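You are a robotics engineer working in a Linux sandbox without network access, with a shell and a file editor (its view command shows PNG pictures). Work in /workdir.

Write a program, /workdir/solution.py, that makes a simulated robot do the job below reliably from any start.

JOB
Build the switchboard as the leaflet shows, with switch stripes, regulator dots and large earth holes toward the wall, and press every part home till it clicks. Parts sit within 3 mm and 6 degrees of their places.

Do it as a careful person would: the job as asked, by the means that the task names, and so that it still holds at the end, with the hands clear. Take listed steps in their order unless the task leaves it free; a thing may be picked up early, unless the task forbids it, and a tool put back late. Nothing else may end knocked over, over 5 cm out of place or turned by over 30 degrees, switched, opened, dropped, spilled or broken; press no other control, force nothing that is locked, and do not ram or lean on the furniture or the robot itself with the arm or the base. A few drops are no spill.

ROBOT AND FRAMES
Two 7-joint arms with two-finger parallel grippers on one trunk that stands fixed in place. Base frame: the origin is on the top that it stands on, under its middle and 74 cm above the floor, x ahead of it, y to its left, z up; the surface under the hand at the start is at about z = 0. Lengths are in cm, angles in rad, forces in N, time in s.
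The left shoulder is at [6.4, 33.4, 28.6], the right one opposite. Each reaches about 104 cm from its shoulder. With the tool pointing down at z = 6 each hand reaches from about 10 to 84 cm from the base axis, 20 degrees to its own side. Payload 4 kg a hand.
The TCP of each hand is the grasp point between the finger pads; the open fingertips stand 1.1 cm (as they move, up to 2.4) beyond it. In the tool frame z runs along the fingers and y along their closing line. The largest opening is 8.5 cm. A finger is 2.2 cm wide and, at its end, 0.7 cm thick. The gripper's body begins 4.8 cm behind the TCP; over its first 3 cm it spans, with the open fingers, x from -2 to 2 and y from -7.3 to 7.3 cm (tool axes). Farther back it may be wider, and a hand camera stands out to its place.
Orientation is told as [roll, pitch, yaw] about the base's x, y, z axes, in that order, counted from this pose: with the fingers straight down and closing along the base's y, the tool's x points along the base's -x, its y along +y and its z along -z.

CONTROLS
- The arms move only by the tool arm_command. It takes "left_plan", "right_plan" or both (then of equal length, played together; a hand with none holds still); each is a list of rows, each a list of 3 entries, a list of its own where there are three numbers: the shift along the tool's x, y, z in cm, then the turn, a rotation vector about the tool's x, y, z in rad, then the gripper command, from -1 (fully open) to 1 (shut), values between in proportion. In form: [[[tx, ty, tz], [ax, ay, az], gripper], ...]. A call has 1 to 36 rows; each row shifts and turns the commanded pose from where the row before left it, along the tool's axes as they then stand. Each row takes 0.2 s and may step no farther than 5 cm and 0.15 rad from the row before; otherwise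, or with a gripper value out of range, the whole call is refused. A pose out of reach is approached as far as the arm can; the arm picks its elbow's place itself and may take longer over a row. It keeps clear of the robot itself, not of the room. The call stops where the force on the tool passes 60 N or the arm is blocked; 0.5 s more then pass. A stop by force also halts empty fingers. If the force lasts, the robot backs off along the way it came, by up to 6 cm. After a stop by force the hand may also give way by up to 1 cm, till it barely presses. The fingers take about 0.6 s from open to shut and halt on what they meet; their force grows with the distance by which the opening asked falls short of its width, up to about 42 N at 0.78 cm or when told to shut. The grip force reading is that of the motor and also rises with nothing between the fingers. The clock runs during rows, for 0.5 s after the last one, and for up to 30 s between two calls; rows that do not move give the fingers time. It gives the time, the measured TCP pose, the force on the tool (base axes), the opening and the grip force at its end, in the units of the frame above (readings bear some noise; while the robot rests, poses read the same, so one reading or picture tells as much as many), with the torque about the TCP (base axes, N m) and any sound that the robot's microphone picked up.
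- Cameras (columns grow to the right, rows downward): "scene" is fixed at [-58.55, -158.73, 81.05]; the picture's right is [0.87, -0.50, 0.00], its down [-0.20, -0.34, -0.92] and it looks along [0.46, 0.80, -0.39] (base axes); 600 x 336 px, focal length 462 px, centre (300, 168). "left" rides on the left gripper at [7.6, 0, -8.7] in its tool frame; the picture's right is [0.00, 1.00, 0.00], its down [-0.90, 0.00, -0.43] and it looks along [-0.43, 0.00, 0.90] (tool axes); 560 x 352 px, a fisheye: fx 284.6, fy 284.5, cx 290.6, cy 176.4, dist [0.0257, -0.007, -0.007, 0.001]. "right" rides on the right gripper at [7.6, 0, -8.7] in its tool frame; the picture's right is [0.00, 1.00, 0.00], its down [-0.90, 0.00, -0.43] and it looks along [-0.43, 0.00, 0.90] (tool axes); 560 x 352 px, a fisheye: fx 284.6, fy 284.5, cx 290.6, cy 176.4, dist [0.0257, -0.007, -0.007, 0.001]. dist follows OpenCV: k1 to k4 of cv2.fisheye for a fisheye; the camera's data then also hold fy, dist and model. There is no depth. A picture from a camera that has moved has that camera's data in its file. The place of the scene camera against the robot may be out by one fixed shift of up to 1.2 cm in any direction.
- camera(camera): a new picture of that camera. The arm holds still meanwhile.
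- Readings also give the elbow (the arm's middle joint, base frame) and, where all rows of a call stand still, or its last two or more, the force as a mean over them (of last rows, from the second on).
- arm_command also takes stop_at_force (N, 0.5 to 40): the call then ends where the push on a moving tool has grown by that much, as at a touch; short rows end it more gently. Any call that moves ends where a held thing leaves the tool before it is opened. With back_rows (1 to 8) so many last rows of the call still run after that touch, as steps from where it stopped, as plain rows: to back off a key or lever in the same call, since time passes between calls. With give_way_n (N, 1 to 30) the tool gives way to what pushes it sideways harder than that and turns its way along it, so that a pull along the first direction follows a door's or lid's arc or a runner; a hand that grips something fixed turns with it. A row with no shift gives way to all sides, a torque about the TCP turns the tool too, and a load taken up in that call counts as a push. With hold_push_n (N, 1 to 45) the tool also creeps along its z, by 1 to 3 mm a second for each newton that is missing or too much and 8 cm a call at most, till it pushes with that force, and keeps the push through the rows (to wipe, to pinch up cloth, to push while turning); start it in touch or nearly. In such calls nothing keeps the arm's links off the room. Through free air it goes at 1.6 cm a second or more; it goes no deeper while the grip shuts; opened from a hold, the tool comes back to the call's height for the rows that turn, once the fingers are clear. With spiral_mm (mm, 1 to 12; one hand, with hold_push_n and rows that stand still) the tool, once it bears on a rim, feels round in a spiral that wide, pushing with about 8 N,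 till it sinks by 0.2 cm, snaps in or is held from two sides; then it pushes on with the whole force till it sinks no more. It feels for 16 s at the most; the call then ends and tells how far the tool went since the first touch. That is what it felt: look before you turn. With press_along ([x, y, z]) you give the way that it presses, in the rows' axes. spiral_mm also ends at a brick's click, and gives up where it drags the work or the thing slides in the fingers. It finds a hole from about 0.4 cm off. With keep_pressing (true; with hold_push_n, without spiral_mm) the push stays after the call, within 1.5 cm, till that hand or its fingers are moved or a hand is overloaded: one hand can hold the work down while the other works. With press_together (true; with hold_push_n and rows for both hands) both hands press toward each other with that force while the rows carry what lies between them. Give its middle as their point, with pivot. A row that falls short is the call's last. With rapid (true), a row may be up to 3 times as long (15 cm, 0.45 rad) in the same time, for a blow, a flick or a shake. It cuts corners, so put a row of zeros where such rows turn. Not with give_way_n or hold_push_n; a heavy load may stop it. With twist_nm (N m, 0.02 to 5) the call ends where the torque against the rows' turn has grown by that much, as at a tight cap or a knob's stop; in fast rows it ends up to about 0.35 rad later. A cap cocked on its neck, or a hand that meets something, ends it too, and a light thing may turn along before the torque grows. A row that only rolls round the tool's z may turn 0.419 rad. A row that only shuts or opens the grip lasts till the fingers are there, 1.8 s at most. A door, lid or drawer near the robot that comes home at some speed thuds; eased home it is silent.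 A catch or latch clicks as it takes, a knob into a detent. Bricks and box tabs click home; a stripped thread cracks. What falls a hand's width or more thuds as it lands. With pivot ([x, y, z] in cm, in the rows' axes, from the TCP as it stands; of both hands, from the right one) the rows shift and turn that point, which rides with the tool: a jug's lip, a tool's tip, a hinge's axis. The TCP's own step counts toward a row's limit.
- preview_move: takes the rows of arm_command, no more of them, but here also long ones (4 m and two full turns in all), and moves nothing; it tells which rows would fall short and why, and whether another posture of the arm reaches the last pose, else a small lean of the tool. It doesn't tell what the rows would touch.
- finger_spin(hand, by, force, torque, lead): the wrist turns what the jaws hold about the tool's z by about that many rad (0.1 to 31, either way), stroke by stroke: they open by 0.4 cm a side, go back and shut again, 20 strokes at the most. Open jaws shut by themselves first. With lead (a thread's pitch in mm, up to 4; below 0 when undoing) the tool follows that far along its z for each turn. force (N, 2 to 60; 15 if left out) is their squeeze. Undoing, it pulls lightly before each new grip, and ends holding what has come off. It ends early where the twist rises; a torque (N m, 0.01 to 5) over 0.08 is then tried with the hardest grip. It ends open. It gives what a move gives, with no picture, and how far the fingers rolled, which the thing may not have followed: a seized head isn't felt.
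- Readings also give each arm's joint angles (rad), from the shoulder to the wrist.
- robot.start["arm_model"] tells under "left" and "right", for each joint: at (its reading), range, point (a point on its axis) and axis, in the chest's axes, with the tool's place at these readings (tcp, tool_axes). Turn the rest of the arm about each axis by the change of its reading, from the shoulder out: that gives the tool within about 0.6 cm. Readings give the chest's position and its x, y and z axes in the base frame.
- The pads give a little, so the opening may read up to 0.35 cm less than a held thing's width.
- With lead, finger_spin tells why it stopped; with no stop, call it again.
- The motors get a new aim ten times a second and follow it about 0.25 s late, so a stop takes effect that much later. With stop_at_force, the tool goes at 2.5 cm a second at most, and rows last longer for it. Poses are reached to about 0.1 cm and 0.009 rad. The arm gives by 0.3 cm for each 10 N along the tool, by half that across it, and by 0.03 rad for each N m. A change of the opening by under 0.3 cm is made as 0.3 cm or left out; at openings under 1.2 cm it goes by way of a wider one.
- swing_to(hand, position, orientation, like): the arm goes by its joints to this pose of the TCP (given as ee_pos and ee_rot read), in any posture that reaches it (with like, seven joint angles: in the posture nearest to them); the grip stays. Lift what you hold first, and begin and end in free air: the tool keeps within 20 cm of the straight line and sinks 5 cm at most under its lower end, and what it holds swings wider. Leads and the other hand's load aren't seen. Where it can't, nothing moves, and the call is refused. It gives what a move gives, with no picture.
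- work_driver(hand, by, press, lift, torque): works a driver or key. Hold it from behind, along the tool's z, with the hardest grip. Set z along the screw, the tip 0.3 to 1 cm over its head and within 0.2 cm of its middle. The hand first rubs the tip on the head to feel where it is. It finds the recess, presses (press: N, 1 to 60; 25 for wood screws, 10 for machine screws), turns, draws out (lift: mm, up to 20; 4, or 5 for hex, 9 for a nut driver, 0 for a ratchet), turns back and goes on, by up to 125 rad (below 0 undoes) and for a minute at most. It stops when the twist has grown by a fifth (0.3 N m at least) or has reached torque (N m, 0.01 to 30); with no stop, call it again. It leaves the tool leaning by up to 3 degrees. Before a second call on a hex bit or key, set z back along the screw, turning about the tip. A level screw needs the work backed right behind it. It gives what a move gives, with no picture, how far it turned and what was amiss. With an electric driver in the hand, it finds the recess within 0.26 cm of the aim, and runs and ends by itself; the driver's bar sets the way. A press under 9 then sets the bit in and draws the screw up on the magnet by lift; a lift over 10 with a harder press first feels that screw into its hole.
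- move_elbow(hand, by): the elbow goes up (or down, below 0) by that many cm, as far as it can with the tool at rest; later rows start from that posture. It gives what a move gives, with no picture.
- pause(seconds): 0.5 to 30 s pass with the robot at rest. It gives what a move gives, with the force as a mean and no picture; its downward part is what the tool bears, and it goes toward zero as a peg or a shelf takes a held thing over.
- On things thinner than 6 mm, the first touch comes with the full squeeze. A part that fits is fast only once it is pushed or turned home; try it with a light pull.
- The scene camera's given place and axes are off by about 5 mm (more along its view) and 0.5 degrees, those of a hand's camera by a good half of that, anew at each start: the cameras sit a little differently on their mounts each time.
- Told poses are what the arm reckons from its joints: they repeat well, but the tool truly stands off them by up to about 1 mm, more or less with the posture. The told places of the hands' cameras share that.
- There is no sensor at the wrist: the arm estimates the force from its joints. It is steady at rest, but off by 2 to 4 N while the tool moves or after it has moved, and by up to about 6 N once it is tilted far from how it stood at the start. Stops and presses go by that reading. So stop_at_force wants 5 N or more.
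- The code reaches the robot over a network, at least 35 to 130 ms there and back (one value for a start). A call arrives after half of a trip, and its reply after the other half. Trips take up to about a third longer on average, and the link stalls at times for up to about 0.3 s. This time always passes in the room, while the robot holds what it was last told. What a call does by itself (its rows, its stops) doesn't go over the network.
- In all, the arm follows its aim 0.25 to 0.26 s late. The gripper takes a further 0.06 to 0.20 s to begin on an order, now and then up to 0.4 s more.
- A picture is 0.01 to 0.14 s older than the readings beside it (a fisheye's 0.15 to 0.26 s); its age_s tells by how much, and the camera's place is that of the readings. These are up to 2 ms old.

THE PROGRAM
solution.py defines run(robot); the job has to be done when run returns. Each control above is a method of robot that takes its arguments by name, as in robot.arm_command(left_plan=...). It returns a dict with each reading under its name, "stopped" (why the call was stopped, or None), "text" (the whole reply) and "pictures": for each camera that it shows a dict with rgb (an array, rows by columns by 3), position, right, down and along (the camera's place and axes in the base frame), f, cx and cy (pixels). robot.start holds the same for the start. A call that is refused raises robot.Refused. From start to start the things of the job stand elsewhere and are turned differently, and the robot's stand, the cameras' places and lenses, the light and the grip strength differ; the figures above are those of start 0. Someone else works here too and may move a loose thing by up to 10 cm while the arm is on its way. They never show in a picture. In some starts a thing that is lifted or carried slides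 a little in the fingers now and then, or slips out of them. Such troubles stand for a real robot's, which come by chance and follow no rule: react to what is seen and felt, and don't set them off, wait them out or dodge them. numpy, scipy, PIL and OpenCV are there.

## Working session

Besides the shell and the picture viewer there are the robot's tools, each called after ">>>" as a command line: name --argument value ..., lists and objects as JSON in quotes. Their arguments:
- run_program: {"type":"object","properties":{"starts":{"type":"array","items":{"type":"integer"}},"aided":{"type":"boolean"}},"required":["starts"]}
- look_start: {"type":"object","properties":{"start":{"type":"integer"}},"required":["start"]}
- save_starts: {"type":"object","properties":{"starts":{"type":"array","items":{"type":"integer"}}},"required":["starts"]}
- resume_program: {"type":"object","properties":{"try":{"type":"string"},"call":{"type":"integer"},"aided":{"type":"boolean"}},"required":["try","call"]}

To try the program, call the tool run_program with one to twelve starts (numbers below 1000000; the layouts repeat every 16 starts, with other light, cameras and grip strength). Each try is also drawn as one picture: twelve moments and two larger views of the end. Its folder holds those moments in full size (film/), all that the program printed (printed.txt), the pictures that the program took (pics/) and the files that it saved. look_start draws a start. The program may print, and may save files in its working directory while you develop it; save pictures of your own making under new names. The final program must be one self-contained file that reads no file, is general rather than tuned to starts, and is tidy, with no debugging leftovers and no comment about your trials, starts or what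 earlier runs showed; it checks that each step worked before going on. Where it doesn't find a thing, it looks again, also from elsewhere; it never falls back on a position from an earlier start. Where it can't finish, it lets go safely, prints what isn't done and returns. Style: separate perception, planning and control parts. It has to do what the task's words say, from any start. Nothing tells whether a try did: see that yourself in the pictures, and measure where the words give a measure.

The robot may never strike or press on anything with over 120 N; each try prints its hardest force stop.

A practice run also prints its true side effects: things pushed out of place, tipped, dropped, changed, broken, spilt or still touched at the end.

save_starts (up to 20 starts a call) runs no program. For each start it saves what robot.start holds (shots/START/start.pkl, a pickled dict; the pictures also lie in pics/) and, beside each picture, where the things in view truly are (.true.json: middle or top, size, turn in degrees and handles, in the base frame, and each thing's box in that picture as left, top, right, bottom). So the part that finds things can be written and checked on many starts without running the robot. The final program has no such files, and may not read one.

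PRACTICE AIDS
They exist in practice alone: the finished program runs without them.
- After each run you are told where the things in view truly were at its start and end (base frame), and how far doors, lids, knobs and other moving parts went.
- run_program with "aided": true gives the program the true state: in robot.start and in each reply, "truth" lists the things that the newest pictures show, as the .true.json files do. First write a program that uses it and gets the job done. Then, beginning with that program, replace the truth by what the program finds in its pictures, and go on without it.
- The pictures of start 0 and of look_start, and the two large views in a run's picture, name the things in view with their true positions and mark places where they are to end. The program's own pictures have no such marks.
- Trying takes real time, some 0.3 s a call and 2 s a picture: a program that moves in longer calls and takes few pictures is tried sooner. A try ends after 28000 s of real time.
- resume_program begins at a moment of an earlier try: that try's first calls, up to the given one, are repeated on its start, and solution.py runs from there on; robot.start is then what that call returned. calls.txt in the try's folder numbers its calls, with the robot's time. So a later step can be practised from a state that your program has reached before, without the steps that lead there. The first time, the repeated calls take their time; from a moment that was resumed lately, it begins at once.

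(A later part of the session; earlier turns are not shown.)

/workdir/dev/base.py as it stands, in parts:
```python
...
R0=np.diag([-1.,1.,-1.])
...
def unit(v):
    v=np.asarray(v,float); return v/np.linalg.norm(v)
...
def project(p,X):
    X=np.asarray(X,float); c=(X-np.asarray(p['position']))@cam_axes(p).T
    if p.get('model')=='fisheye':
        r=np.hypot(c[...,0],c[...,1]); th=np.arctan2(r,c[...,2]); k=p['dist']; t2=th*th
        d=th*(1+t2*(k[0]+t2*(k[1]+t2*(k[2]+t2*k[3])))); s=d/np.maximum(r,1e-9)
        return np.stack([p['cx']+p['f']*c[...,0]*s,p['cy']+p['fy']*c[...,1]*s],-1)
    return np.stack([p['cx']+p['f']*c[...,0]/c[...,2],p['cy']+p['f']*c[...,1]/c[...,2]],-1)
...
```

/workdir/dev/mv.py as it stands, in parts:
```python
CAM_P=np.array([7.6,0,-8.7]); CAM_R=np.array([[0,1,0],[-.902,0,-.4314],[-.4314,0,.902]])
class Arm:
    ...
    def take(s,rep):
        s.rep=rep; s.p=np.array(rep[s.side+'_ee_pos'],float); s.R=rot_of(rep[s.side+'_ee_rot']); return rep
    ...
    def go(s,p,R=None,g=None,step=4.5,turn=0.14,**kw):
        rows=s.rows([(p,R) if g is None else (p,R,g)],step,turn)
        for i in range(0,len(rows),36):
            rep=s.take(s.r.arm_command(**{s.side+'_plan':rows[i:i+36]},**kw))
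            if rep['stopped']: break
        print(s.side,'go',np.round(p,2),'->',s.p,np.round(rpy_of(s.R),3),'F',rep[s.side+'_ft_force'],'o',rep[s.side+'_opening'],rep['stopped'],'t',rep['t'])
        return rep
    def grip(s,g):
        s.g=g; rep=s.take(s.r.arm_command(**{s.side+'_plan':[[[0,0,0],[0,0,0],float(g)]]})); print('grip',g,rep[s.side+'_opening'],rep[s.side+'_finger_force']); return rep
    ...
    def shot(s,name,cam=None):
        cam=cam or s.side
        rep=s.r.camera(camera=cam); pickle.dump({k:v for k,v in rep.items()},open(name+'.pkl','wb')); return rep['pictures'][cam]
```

>>> run_program --starts '[0]' --aided true

```text
start 0: the program ran to its end; ended at 43 s after 42 calls; force stops 0; side effects: none; picture: runs/003_start0/film.png
truly, at the start (base frame, cm): white switch module middle [24.9, 14.3, 1.1], turned -51.0 degrees; white switch module middle [0.3, -8.8, 1.1], turned -97.0 degrees; white switch module middle [17.9, 4.2, 1.1], turned 98.0 degrees; grey blank module middle [10.5, 11.1, 1.1], turned -9.0 degrees; white switch module middle [34.6, 18.6, 1.1], turned -150.0 degrees; white switch module middle [12.1, -8.9, 1.1], turned 168.0 degrees; regulator module middle [22.3, -61.7, 2.0], turned -71.0 degrees; outlet module middle [16.6, -42.6, 1.5], turned 133.0 degrees; red switch module middle [36.7, 29.9, 1.1], turned 78.0 degrees; indicator module middle [49.3, 23.9, 1.1], turned -10.0 degrees; grey blank module middle [12.8, -19.8, 1.1], turned 64.0 degrees; red switch module middle [11.1, 24.9, 1.1], turned 143.0 degrees; outlet module middle [14.8, -57.0, 1.5], turned 33.0 degrees; regulator grip middle [32.1, 3.6, 0.8], turned 74.0 degrees; orange lens middle [15.7, 32.3, 0.7], turned 74.0 degrees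; switchboard cover middle [37.0, -49.5, 2.0], turned -89.0 degrees
truly, at the end (base frame, cm): white switch module middle [24.9, 14.3, 1.1], turned -51.0 degrees; white switch module middle [0.3, -8.8, 1.1], turned -97.0 degrees; white switch module middle [17.9, 4.2, 1.1], turned 98.0 degrees; grey blank module middle [10.5, 11.1, 1.1], turned -9.0 degrees; white switch module middle [34.6, 18.6, 1.1], turned -150.0 degrees; white switch module middle [12.1, -8.9, 1.1], turned 168.0 degrees; regulator module middle [22.3, -61.7, 2.0], turned -71.0 degrees; outlet module middle [16.6, -42.6, 1.5], turned 133.0 degrees; red switch module middle [36.7, 29.9, 1.1], turned 78.0 degrees; indicator module middle [49.3, 23.9, 1.1], turned -10.0 degrees; grey blank module middle [12.8, -19.8, 1.1], turned 64.0 degrees; red switch module middle [11.1, 24.9, 1.1], turned 143.0 degrees; outlet module middle [14.8, -57.0, 1.5], turned 33.0 degrees; regulator grip middle [32.1, 3.6, 0.8], turned 74.0 degrees; switchboard cover middle [37.0, -49.5, 2.0], turned -89.0 degrees; cover rest middle [37.0, -49.5, 0.8], turned -89.0 degrees
] []
left go [58.19  6.78 28.27] -> [58.16  6.75 28.24] [ 0.    -0.635 -0.042] F [0.5, -3.5, -0.9] o 8.51 None t 2.9
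left go [57.62 -7.24 28.27] -> [57.65 -7.17 28.34] [ 0.    -0.655 -0.04 ] F [0.7, -1.0, 0.1] o 8.51 None t 5.1
left go [ 57.06 -21.27  28.27] -> [ 57.01 -21.33  28.13] [ 0.005 -0.639 -0.039] F [-0.5, 0.2, -0.1] o 8.51 None t 6.7
left go [ 52.77 -21.1   20.02] -> [ 52.83 -21.15  20.  ] [-0.005 -0.642 -0.042] F [0.3, -0.9, 1.1] o 8.51 None t 8.7
left go [53.33 -7.07 20.02] -> [53.34 -7.17 20.06] [ 0.002 -0.649 -0.038] F [-1.3, -1.9, -1.2] o 8.51 None t 10.9
left go [53.89  6.95 20.02] -> [53.94  7.05 20.  ] [-0.002 -0.649 -0.04 ] F [-0.3, -2.7, 0.7] o 8.51 None t 13.4
left go [49.89  7.11 12.32] -> [49.88  7.13 12.39] [ 0.    -0.642 -0.042] F [-0.8, -0.5, -1.0] o 8.51 None t 14.5
left go [49.33 -6.91 12.32] -> [49.3  -6.88 12.29] [ 0.002 -0.64  -0.042] F [-0.8, -1.6, 2.5] o 8.51 None t 16.1
left go [ 48.76 -20.94  12.32] -> [ 48.82 -21.01  12.29] [ 0.    -0.648 -0.038] F [0.1, -1.1, 0.4] o 8.51 None t 17.6
left go [ 43.82 -21.01  22.29] -> [ 43.88 -20.99  22.2 ] [-0.004 -0.647 -0.038] F [0.9, -1.6, -0.2] o 8.51 None t 19.6
left go [ 32.71 -15.    18.11] -> [ 32.59 -15.06  18.15] [0.004 0.346 0.   ] F [-1.9, -2.7, -0.7] o 8.51 None t 21.8
left go [ 33.6  -20.     9.16] -> [ 33.7  -19.99   9.28] [0.002 0.348 0.   ] F [0.3, 0.2, -0.3] o 8.51 None t 23.8
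left go [33.6  -9.    9.16] -> [33.45 -9.    9.1 ] [-0.006  0.344  0.   ] F [-0.5, -1.9, -1.6] o 8.51 None t 25.9
left go [35 15 25] -> [34.95 14.95 25.04] [-0.003 -0.005  0.004] F [1.3, 0.2, -0.7] o 8.51 None t 28.0
left go [35.67 18.6   6.68] -> [35.56 18.66  6.65] [0.007 0.068 0.   ] F [0.8, 0.0, -0.5] o 8.51 None t 29.5
left go [50.37 23.9   6.68] -> [50.46 23.9   6.65] [-0.002  0.072  0.   ] F [0.0, 0.5, -1.2] o 8.51 None t 31.0
left go [37.77 29.9   6.68] -> [37.79 29.94  6.64] [ 0.002  0.065 -0.002] F [-0.2, 0.4, -1.2] o 8.51 None t 33.3
left go [32.8  3.6  7.6] -> [32.78  3.71  7.63] [ 0.002  0.065 -0.002] F [0.0, 0.1, -1.1] o 8.51 None t 35.9
left go [35 15 25] -> [34.93 14.96 24.98] [-0.002  0.002  0.   ] F [-0.2, 1.0, 0.0] o 8.51 None t 38.3
right go [ 35.99 -49.5   16.18] -> [ 35.9  -49.48  16.16] [0.004 0.153 0.002] F [0.9, 1.7, 1.3] o 8.51 None t 39.6
right go [ 23.87 -61.7    7.56] -> [ 23.84 -61.73   7.58] [-0.002  0.157  0.   ] F [0.3, 2.5, 1.0] o 8.51 None t 41.5
right go [ 16.37 -57.     7.56] -> [ 16.46 -56.96   7.59] [-0.003  0.154  0.002] F [2.9, 0.9, 1.6] o 8.51 None t 42.6
```

```bash
cd /workdir; ls runs/003_start0 runs/003_start0/pics | head -120; head -c 5000 runs/003_start0/printed.txt; cat runs/003_start0/calls.txt | head
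```

```text
runs/003_start0:
board0.pkl
board1.pkl
board2.pkl
calls.txt
film
film.png
leaf_0_0.17.pkl
leaf_0_0.5.pkl
leaf_0_0.83.pkl
leaf_1_0.17.pkl
leaf_1_0.5.pkl
leaf_1_0.83.pkl
leaf_2_0.17.pkl
leaf_2_0.5.pkl
leaf_2_0.83.pkl
part0.pkl
part1.pkl
part2.pkl
part3.pkl
pics
printed.txt
rp0.pkl
rp1.pkl
rp2.pkl
solution.py

runs/003_start0/pics:
000_left.json
000_left.png
000_right.json
000_right.png
000_scene.json
000_scene.png
003_left.json
003_left.png
006_left.json
006_left.png
008_left.json
008_left.png
010_left.json
010_left.png
013_left.json
013_left.png
015_left.json
015_left.png
017_left.json
017_left.png
020_left.json
020_left.png
022_left.json
022_left.png
026_left.json
026_left.png
028_left.json
028_left.png
030_left.json
030_left.png
034_left.json
034_left.png
036_left.json
036_left.png
039_left.json
039_left.png
041_left.json
041_left.png
045_right.json
045_right.png
047_right.json
047_right.png
049_right.json
049_right.png
left go [37.92 -2.19 36.62] -> [37.92 -2.17 36.58] [ 0.    -0.004  0.002] F [0.1, -0.5, 1.0] o 8.51 None t 1.0
t: 1.0
left_ee_pos: [37.92, -2.17, 36.58]
left_ee_rot: [0.0, -0.004, 0.002]
left_ft_force: [0.1, -0.5, 1.0]
left_torque: [0.15, -0.02, -0.01]
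left_opening: 8.51
left_finger_force: 0.0
left_joint angles: [0.869, 0.389, 0.058, 1.182, -0.019, 1.569, 2.325]
left_elbow: [16.71, 21.2, 67.52]
right_ee_pos: [42.97, -51.51, 27.29]
right_ee_rot: [0.001, 0.002, 0.0]
right_ft_force: [-0.1, -0.1, 0.4]
right_torque: [0.03, 0.01, -0.01]
right_opening: 8.51
right_finger_force: 0.1
right_joint angles: [0.021, 0.316, 0.658, 1.651, -0.201, 1.246, -2.464]
right_elbow: [19.5, -33.4, 68.48]
left joints allow a turn about the tool's z of: [0.873, -6.109]
chest position: [-0.0, -0.0, 28.59]
chest axes: [[1.0, 0.0, 0.0], [0.0, 1.0, 0.0], [0.0, 0.0, 1.0]]
['stopped', 'text', 't', 'left_ee_pos', 'left_ee_rot', 'left_ft_force', 'left_torque', 'left_opening', 'left_finger_force', 'left_joint angles', 'left_elbow', 'right_ee_pos', 'right_ee_rot', 'right_ft_force', 'right_torque', 'right_opening', 'right_finger_force', 'right_joint angles', 'right_elbow', "left joints allow a turn about the tool's z of", 'chest position', 'chest axes', 'truth', 'pictures'] []
left go [58.19  6.78 28.27] -> [58.16  6.75 28.24] [ 0.    -0.635 -0.042] F [0.5, -3.5, -0.9] o 8.51 None t 2.9
left go [57.62 -7.24 28.27] -> [57.65 -7.17 28.34] [ 0.    -0.655 -0.04 ] F [0.7, -1.0, 0.1] o 8.51 None t 5.1
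left go [ 57.06 -21.27  28.27] -> [ 57.01 -21.33  28.13] [ 0.005 -0.639 -0.039] F [-0.5, 0.2, -0.1] o 8.51 None t 6.7
left go [ 52.77 -21.1   20.02] -> [ 52.83 -21.15  20.  ] [-0.005 -0.642 -0.042] F [0.3, -0.9, 1.1] o 8.51 None t 8.7
left go [53.33 -7.07 20.02] -> [53.34 -7.17 20.06] [ 0.002 -0.649 -0.038] F [-1.3, -1.9, -1.2] o 8.51 None t 10.9
left go [53.89  6.95 20.02] -> [53.94  7.05 20.  ] [-0.002 -0.649 -0.04 ] F [-0.3, -2.7, 0.7] o 8.51 None t 13.4
left go [49.89  7.11 12.32] -> [49.88  7.13 12.39] [ 0.    -0.642 -0.042] F [-0.8, -0.5, -1.0] o 8.51 None t 14.5
left go [49.33 -6.91 12.32] -> [49.3  -6.88 12.29] [ 0.002 -0.64  -0.042] F [-0.8, -1.6, 2.5] o 8.51 None t 16.1
left go [ 48.76 -20.94  12.32] -> [ 48.82 -21.01  12.29] [ 0.    -0.648 -0.038] F [0.1, -1.1, 0.4] o 8.51 None t 17.6
left go [ 43.82 -21.01  22.29] -> [ 43.88 -20.99  22.2 ] [-0.004 -0.647 -0.038] F [0.9, -1.6, -0.2] o 8.51 None t 19.6
left go [ 32.71 -15.    18.11] -> [ 32.59 -15.06  18.15] [0.004 0.346 0.   ] F [-1.9, -2.7, -0.7] o 8.51 None t 21.8
left go [ 33.6  -20.     9.16] -> [ 33.7  -19.99   9.28] [0.002 0.348 0.   ] F [0.3, 0.2, -0.3] o 8.51 None t 23.8
left go [33.6  -9.    9.16] -> [33.45 -9.    9.1 ] [-0.006  0.344  0.   ] F [-0.5, -1.9, -1.6] o 8.51 None t 25.9
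left go [35 15 25] -> [34.95 14.95 25.04] [-0.003 -0.005  0.004] F [1.3, 0.2, -0.7] o 8.51 None t 28.0
left go [35.67 18.6   6.68] -> [35.56 18.66  6.65] [0.007 0.068 0.   ] F [0.8, 0.0, -0.5] o 8.51 None t 29.5
left go [50.37 23.9   6.68] -> [50.46 23.9   6.65] [-0.002  0.072  0.   ] F [0.0, 0.5, -1.2] o 8.51 None t 31.0
left go [37.77 29.9   6.68] -> [37.79 29.94  6.64] [ 0.002  0.065 -0.002] F [-0.2, 0.4, -1.2] o 8.51 None t 33.3
left go [32.8  3.6  7.6] -> [32.78  3.71  7.63] [ 0.002  0.065 -0.002] F [0.0, 0.1, -1.1] o 8.51 None t 35.9
left go [35 15 25] -> [34.93 14.96 24.98] [-0.002  0.002  0.   ] F [-0.2, 1.0, 0.0] o 8.51 None t 38.3
right go [ 35.99 -49.5   16.18] -> [ 35.9  -49.48  16.16] [0.004 0.153 0.002] F [0.9, 1.7, 1.3] o 8.51 None t 39.6
right go [ 23.87 -61.7    7.56] -> [ 23.84 -61.73   7.58] [-0.002  0.157  0.   ] F [0.3, 2.5, 1.0] o 8.51 None t 41.5
right go [ 16.37 -57.     7.56] -> [ 16.46 -56.96   7.59] [-0.003  0.154  0.002] F [2.9, 0.9, 1.6] o 8.51 None t 42.6
1 1.0 s arm_command
2 2.9 s arm_command
3 3.0 s camera
4 5.1 s arm_command
5 5.2 s camera
6 6.7 s arm_command
7 6.8 s camera
8 8.7 s arm_command
9 8.8 s camera
10 10.9 s arm_command
```

```bash
cd /workdir; python3 - <<'E'
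import sys; sys.path.insert(0,'dev')
from base import *
def L(n):
    d=pickle.load(open(f'runs/003_start0/{n}.pkl','rb')); return list(d['pictures'].values())[0]
a=np.array([49.4,-28.2,0.3]); b=np.array([51.1,14.3,0.3]); c=np.array([65.4,13.5,27.8])
u=unit(b-a); v=c-b; v=v-u*(u@v)
rows=[]
for j,fv in enumerate([0.75,0.45,0.17]):
    r=[]
    for fu in [0.83,0.5,0.17]:
        p=L(f'leaf_{j}_{fu}'); t=a+(b-a)*fu+v*(fv)
        X,Y=np.meshgrid(np.linspace(-8,8,640),np.linspace(-6,6,480))
        P=t-X[...,None]*u-Y[...,None]*unit(v)
        m=project(p,P).astype(np.float32)
        r.append(cv2.remap(p['rgb'][:,:,::-1].copy(),m[...,0],m[...,1],cv2.INTER_CUBIC))
    rows.append(np.hstack(r))
cv2.imwrite('v/leaf.png',np.vstack(rows))
ims=[cv2.resize(L(n)['rgb'][:,:,::-1],None,fx=1.6,fy=1.6,interpolation=cv2.INTER_CUBIC) for n in ['board0','board1','board2','rp0']]
cv2.imwrite('v/board.png',np.vstack([np.hstack(ims[:2]),np.hstack(ims[2:])]))
ims=[cv2.resize(L(n)['rgb'][76:276,190:390,::-1],None,fx=3,fy=3,interpolation=cv2.INTER_CUBIC) for n in ['part0','part1','part2','part3','rp1','rp2']]
cv2.imwrite('v/parts.png',np.vstack([np.hstack(ims[:3]),np.hstack(ims[3:])]))
E
```

```text
(no output)
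```

View /workdir/v/leaf.png

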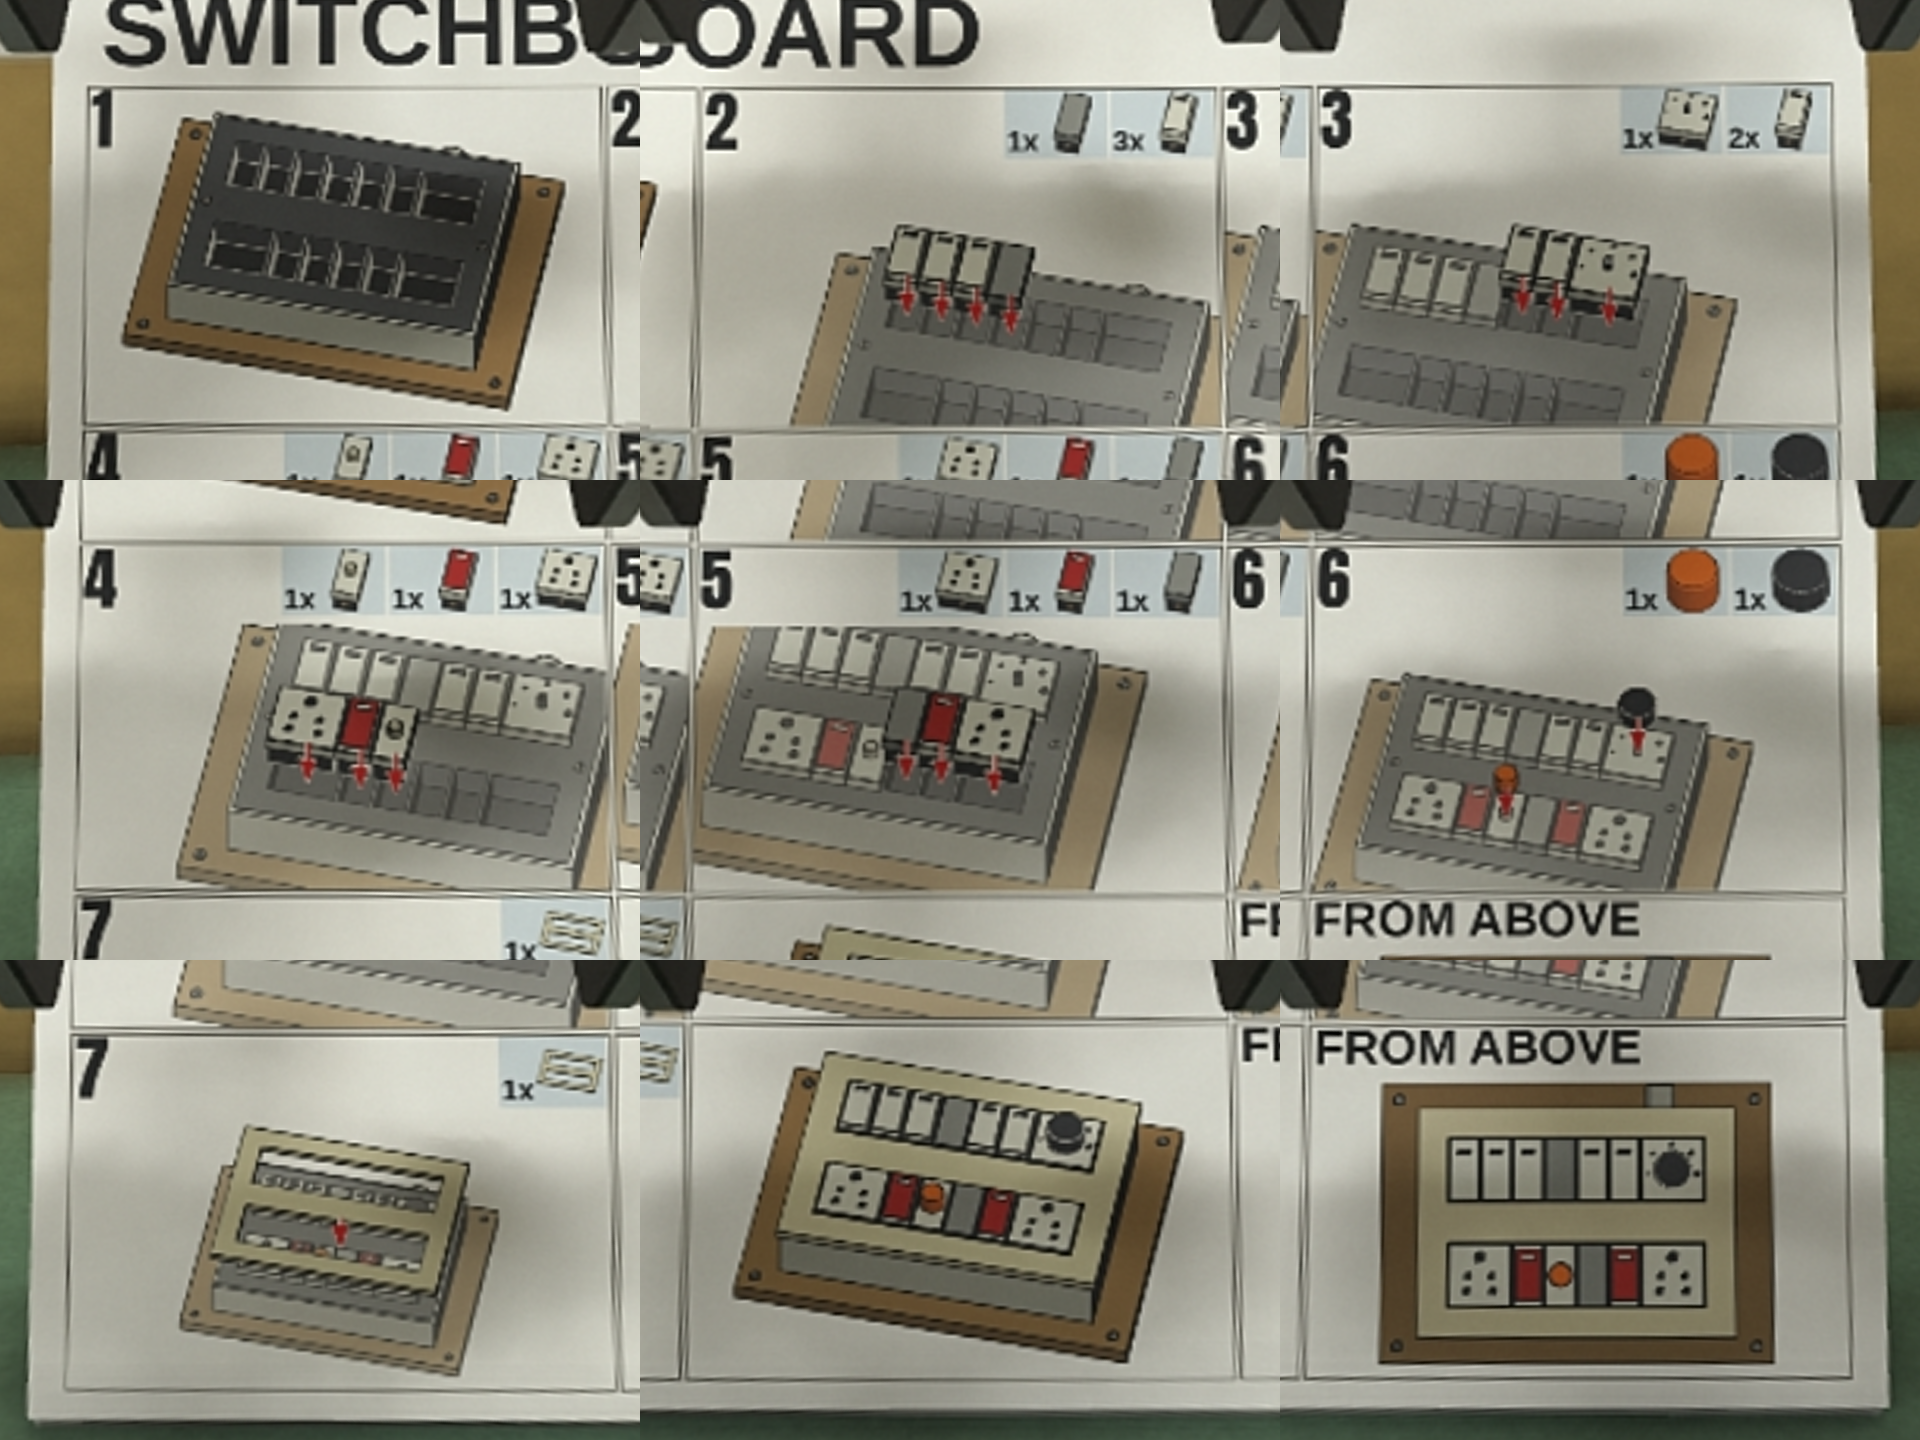

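View /workdir/v/board.png

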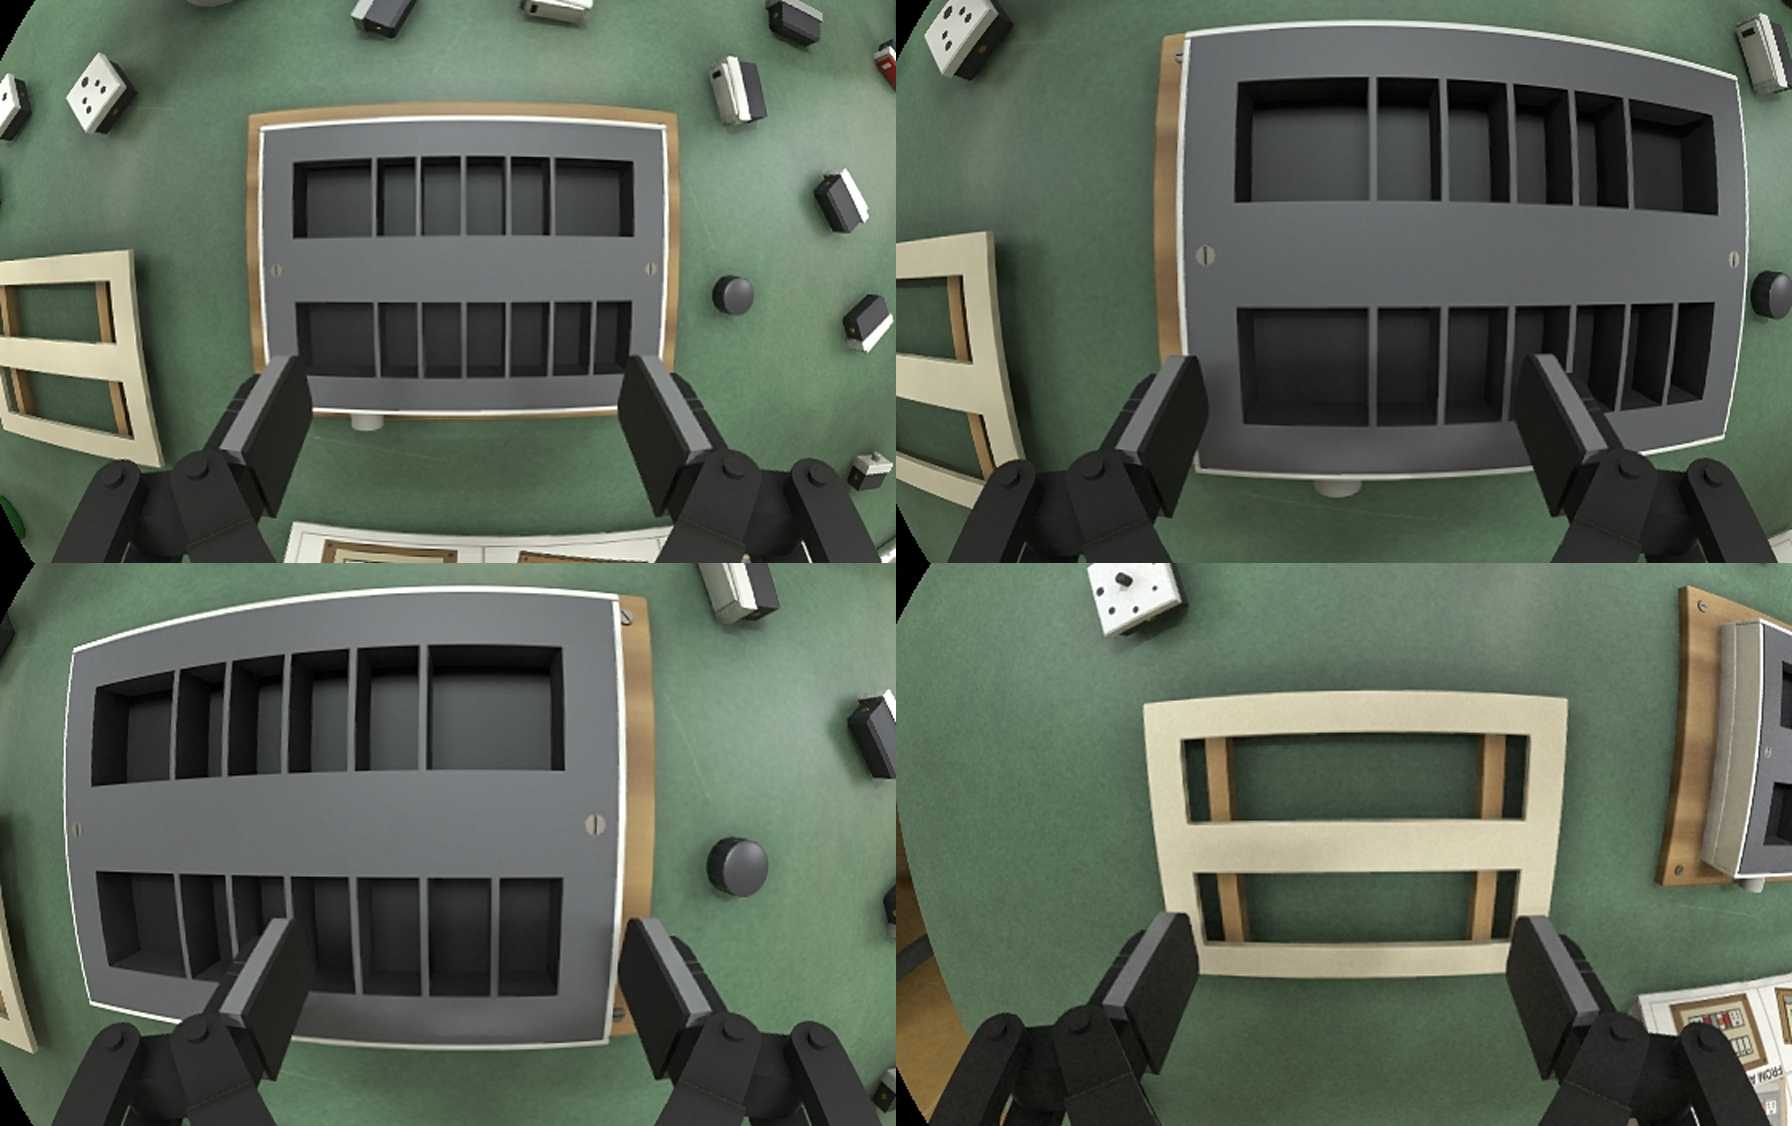

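View /workdir/v/parts.png

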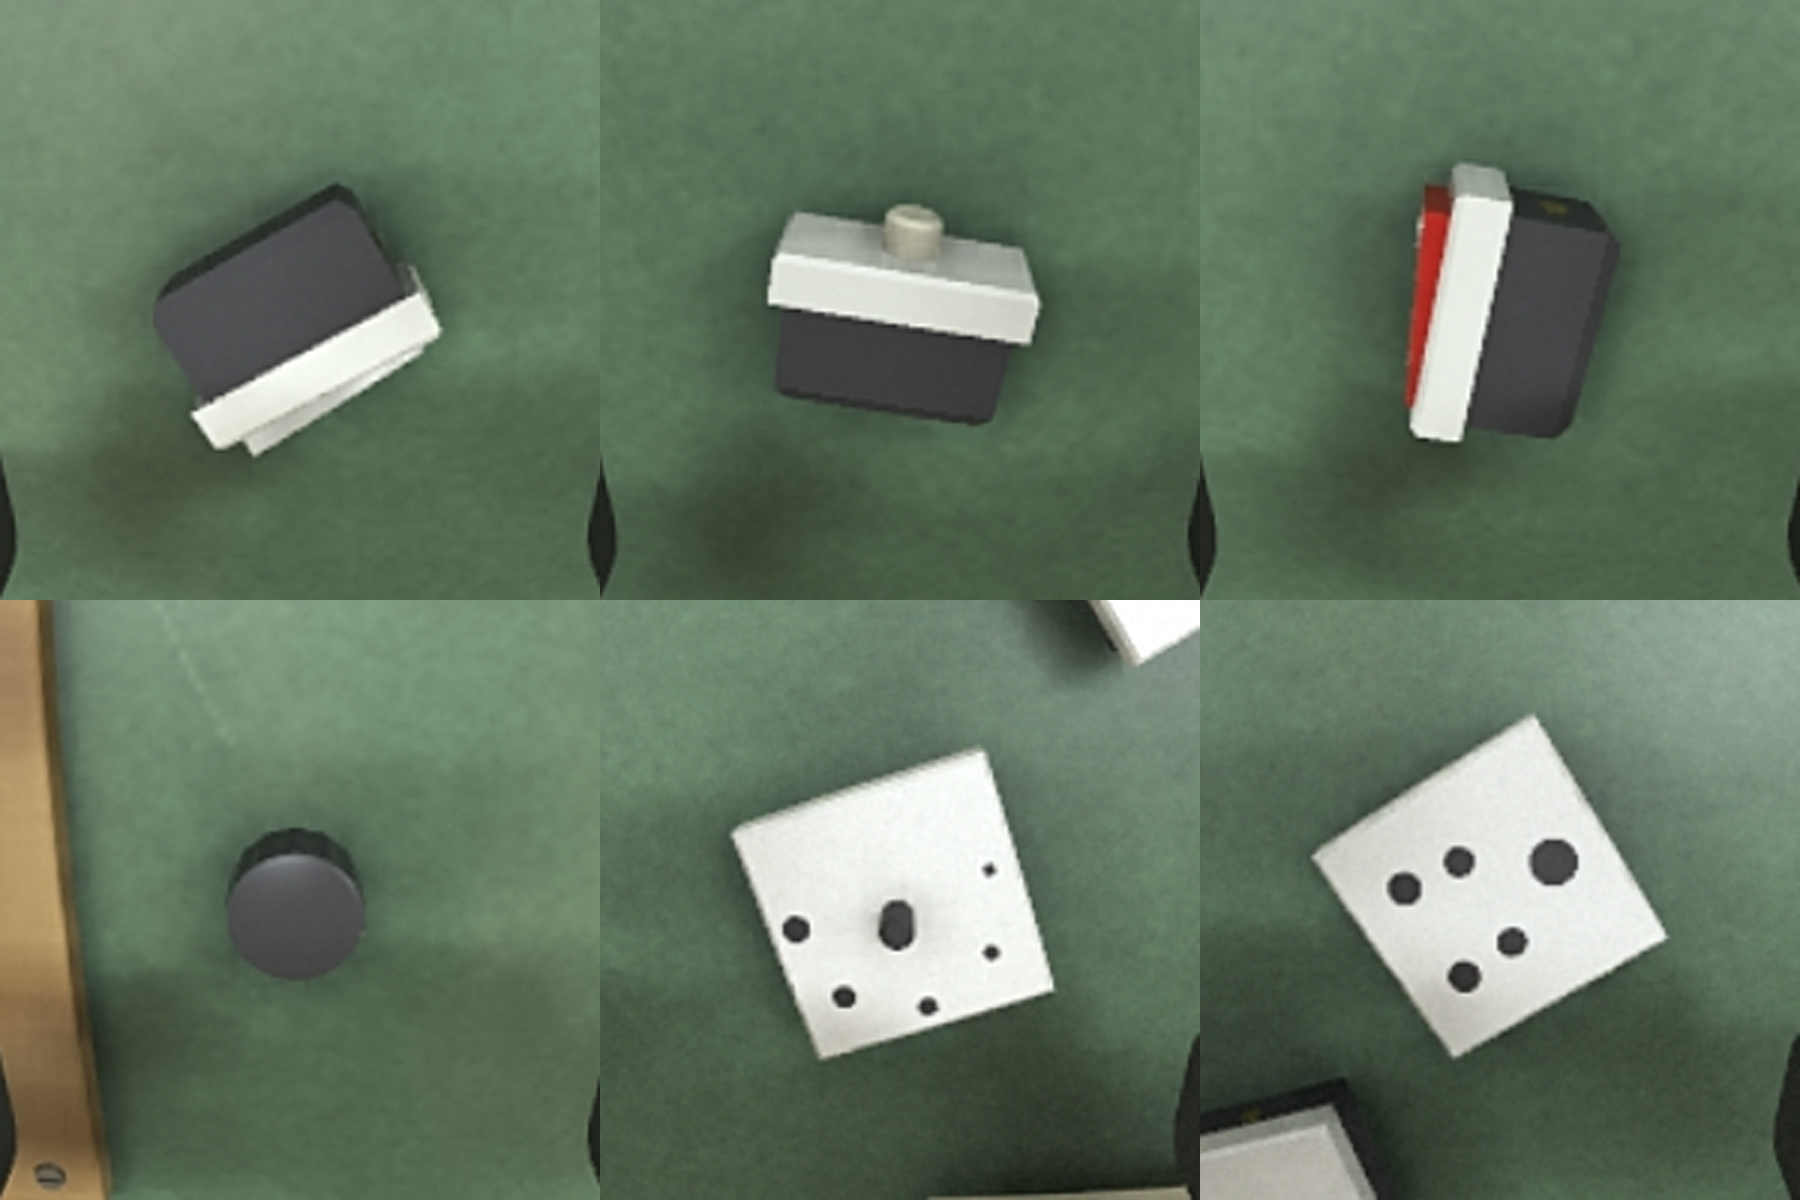

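```bash
cd /workdir; cat dev/base.py dev/mv.py > solution.py; cat >> solution.py <<'E'
def Rz(a): return Rot.from_euler('z',a).as_matrix()
def tool(yaw,tilt=0): return Rz(yaw)@Rot.from_euler('y',-tilt).as_matrix()@R0
def run(robot):
    L=Arm(robot,'left'); Rr=Arm(robot,'right')
    def J(a): print('   q',a.rep[a.side+'_joint angles'],a.rep[a.side+'_elbow'])
    def raw(a,rows,**kw):
        rep=a.take(robot.arm_command(**{a.side+'_plan':rows},**kw)); print('raw',rows[0],len(rows),a.p,rep[a.side+'_ee_rot'],rep['t']); return rep
    L.go([35,-2,30],R0)
    for k in range(3): raw(L,[[[0,0,0],[0,0,0],-1]])
    for k in range(6): raw(L,[[[0,0.03,0],[0,0,0],-1]])
    for k in range(4): raw(L,[[[0,-0.1,0],[0,0,0],-1]])
    for k in range(4): raw(L,[[[0.1,0,0],[0,0,0],-1]]+[[[0,0,0],[0,0,0],-1]]*3)
    rep=robot.preview_move(left_plan=[[[-70,0,0],[0,0,0],-1]]); print(rep)
    rep=robot.preview_move(left_plan=[[[0,0,10],[0,0,0],-1],[[0,0,0],[0,0,2],-1]]); print(rep)
    B=np.array([29.5,-15.5,5])
    Rr.go([30,-60,30],R0)
    for i,(yaw,tilt,d) in enumerate([(0,.44,24),(0,0,20),(60,.2,22),(120,.44,20),(180,.1,24),(240,.4,22),(270,0,18)]):
        R=tool(np.radians(yaw),-tilt); al=R@CAM_R[2]; p=B-al*d-R@CAM_P
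        L.go(p,R); J(L); L.take(robot.pause(seconds=0.5)); L.shot(f'calL{i}')
    L.go([35,-5,25],tool(np.radians(180)));J(L)
    L.go([40,40,25],tool(np.radians(180)));J(L)
    for i,(yaw,tilt,d) in enumerate([(0,.44,24),(60,0,20),(120,.2,22),(180,.44,20),(200,.1,24),(150,.4,16)]):
        R=tool(np.radians(yaw),-tilt); al=R@CAM_R[2]; p=B-al*d-R@CAM_P
        Rr.go(p,R); J(Rr); Rr.take(robot.pause(seconds=0.5)); Rr.shot(f'calR{i}')
    # look at the left hand
    Rr.go([30,-35,35],tool(np.radians(150)));J(Rr)
    Rr.go([32,-22,35],tool(np.radians(270),-1.5));J(Rr)
    for i,yaw in enumerate([180,135,90,45,0]):
        L.go([32,5,28],tool(np.radians(yaw)));J(L); L.take(robot.pause(seconds=0.5)); Rr.shot(f'hand{i}')
    L.go([32,5,28],tool(np.radians(90)))
    for i,g in enumerate([-.5,0,.3,.6,1]):
        L.grip(g); print(L.p); L.take(robot.pause(seconds=0.5)); Rr.shot(f'handg{i}'); L.shot(f'own{i}')
E
```

```text
(no output)
```

>>> run_program --starts '[0]'

```text
start 0: the program ran to its end; ended at 110 s after 100 calls; force stops 0; side effects: none; picture: runs/004_start0/film.png
truly, at the start (base frame, cm): white switch module middle [24.9, 14.3, 1.1], turned -51.0 degrees; white switch module middle [0.3, -8.8, 1.1], turned -97.0 degrees; white switch module middle [17.9, 4.2, 1.1], turned 98.0 degrees; grey blank module middle [10.5, 11.1, 1.1], turned -9.0 degrees; white switch module middle [34.6, 18.6, 1.1], turned -150.0 degrees; white switch module middle [12.1, -8.9, 1.1], turned 168.0 degrees; regulator module middle [22.3, -61.7, 2.0], turned -71.0 degrees; outlet module middle [16.6, -42.6, 1.5], turned 133.0 degrees; red switch module middle [36.7, 29.9, 1.1], turned 78.0 degrees; indicator module middle [49.3, 23.9, 1.1],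 turned -10.0 degrees; grey blank module middle [12.8, -19.8, 1.1], turned 64.0 degrees; red switch module middle [11.1, 24.9, 1.1], turned 143.0 degrees; outlet module middle [14.8, -57.0, 1.5], turned 33.0 degrees; regulator grip middle [32.1, 3.6, 0.8], turned 74.0 degrees; orange lens middle [15.7, 32.3, 0.7], turned 74.0 degrees; switchboard cover middle [37.0, -49.5, 2.0], turned -89.0 degrees
truly, at the end (base frame, cm): white switch module middle [24.9, 14.3, 1.1], turned -51.0 degrees; white switch module middle [0.3, -8.8, 1.1], turned -97.0 degrees; white switch module middle [17.9, 4.2, 1.1], turned 98.0 degrees; grey blank module middle [10.5, 11.1, 1.1], turned -9.0 degrees; white switch module middle [34.6, 18.6, 1.1], turned -150.0 degrees; white switch module middle [12.1, -8.9, 1.1], turned 168.0 degrees; regulator module middle [22.3, -61.7, 2.0], turned -71.0 degrees; outlet module middle [16.6, -42.6, 1.5], turned 133.0 degrees; red switch module middle [36.7, 29.9, 1.1], turned 78.0 degrees; indicator module middle [49.3, 23.9, 1.1], turned -10.0 degrees; grey blank module middle [12.8, -19.8, 1.1], turned 64.0 degrees; red switch module middle [11.1, 24.9, 1.1], turned 143.0 degrees; outlet module middle [14.8, -57.0, 1.5], turned 33.0 degrees; regulator grip middle [32.1, 3.6, 0.8], turned 74.0 degrees; orange lens middle [15.7, 32.3, 0.7], turned 74.0 degrees; switchboard cover middle [37.0, -49.5, 2.0], turned -89.0 degrees
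6  14.37] [ 0.002 -0.003  1.054] F [1.9, 1.4, 0.3] o 8.51 None t 54.5
   q [1.278, 0.243, 0.787, 2.278, -0.269, 0.707, -2.386] [9.69, -23.11, 69.29]
right go [ 29.32 -15.19  16.3 ] -> [ 29.16 -15.27  16.27] [0.005 0.201 2.093] F [2.6, 0.3, 0.6] o 8.51 None t 58.5
   q [1.342, 0.241, 0.592, 2.183, 0.084, 0.812, -1.868] [9.01, -22.99, 69.41]
right go [ 26.45 -15.5   13.89] -> [ 26.5  -15.39  13.99] [0.    0.436 3.138] F [2.4, 0.2, 1.8] o 8.51 None t 65.9
   q [0.101, 0.602, -1.503, 2.532, 1.258, 1.131, -2.527] [29.31, -31.81, 63.6]
right go [ 30.86 -15.01  18.16] -> [ 30.76 -15.19  18.02] [-2.000e-03  1.010e-01 -2.785e+00] F [2.6, 2.1, 1.4] o 8.51 None t 68.7
   q [-0.291, 1.08, -1.932, 2.192, 1.072, 1.555, -1.634] [40.9, -44.91, 48.9]
right go [ 27.01 -14.06  10.01] -> [ 27.   -13.99  10.  ] [-0.005  0.406  2.617] F [2.2, 1.5, 0.6] o 8.51 None t 71.8
   q [0.405, 0.665, -1.087, 2.363, 1.166, 1.093, -2.887] [29.8, -23.79, 62.0]
right go [ 30 -35  35] -> [ 30.01 -34.93  35.06] [0.    0.003 2.62 ] F [1.2, 0.3, 2.0] o 8.51 None t 75.8
   q [-1.133, 0.862, -2.281, 1.85, 0.651, 1.871, -1.662] [18.01, -62.3, 56.38]
right go [ 32 -22  35] -> [ 32.1  -21.93  34.98] [-0.052  1.498 -1.621] F [3.6, 0.6, 3.0] o 8.51 None t 80.0
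   q [-1.068, 2.014, -2.477, 2.21, 0.792, 1.148, 0.339] [22.92, -67.28, 10.9]
left go [32  5 28] -> [31.96  4.92 27.89] [-0.007  0.004 -3.14 ] F [1.5, -0.8, -0.1] o 8.51 None t 82.1
   q [1.735, 0.372, 1.248, 1.74, -0.358, 1.295, -0.41] [4.38, 17.19, 67.62]
left go [32  5 28] -> [31.92  5.06 28.02] [-0.004 -0.003  2.356] F [0.0, -2.1, 0.7] o 8.51 None t 85.8
   q [1.609, 0.29, 1.021, 1.737, -0.255, 1.262, 0.258] [6.4, 20.4, 68.81]
left go [32  5 28] -> [32.1   5.03 27.98] [ 0.002 -0.002  1.569] F [-0.7, 0.3, -1.8] o 8.51 None t 88.8
   q [1.471, 0.255, 0.834, 1.731, -0.199, 1.246, 0.983] [7.8, 21.99, 69.18]
left go [32  5 28] -> [32.02  5.   28.  ] [-0.007  0.002  0.78 ] F [-0.3, 0.4, -0.6] o 8.51 None t 91.8
   q [1.368, 0.227, 0.686, 1.737, -0.154, 1.225, 1.717] [8.61, 23.52, 69.48]
left go [32  5 28] -> [31.98  5.07 27.99] [ 0.     0.    -0.004] F [0.4, -1.8, -0.4] o 8.51 None t 94.8
   q [1.279, 0.22, 0.571, 1.731, -0.126, 1.229, 2.468] [9.31, 24.09, 69.61]
left go [32  5 28] -> [31.97  5.   27.99] [ 0.004 -0.002  1.572] F [0.5, 0.4, -2.5] o 8.51 None t 98.9
grip -0.5 6.44 0.0
[31.97  5.   27.98]
grip 0 4.24 0.0
[31.97  5.   27.99]
grip 0.3 2.93 0.1
[31.97  5.   27.98]
grip 0.6 1.73 0.0
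[31.97  5.   27.98]
grip 1 0.0 31.0
[31.97  5.   27.98]
```

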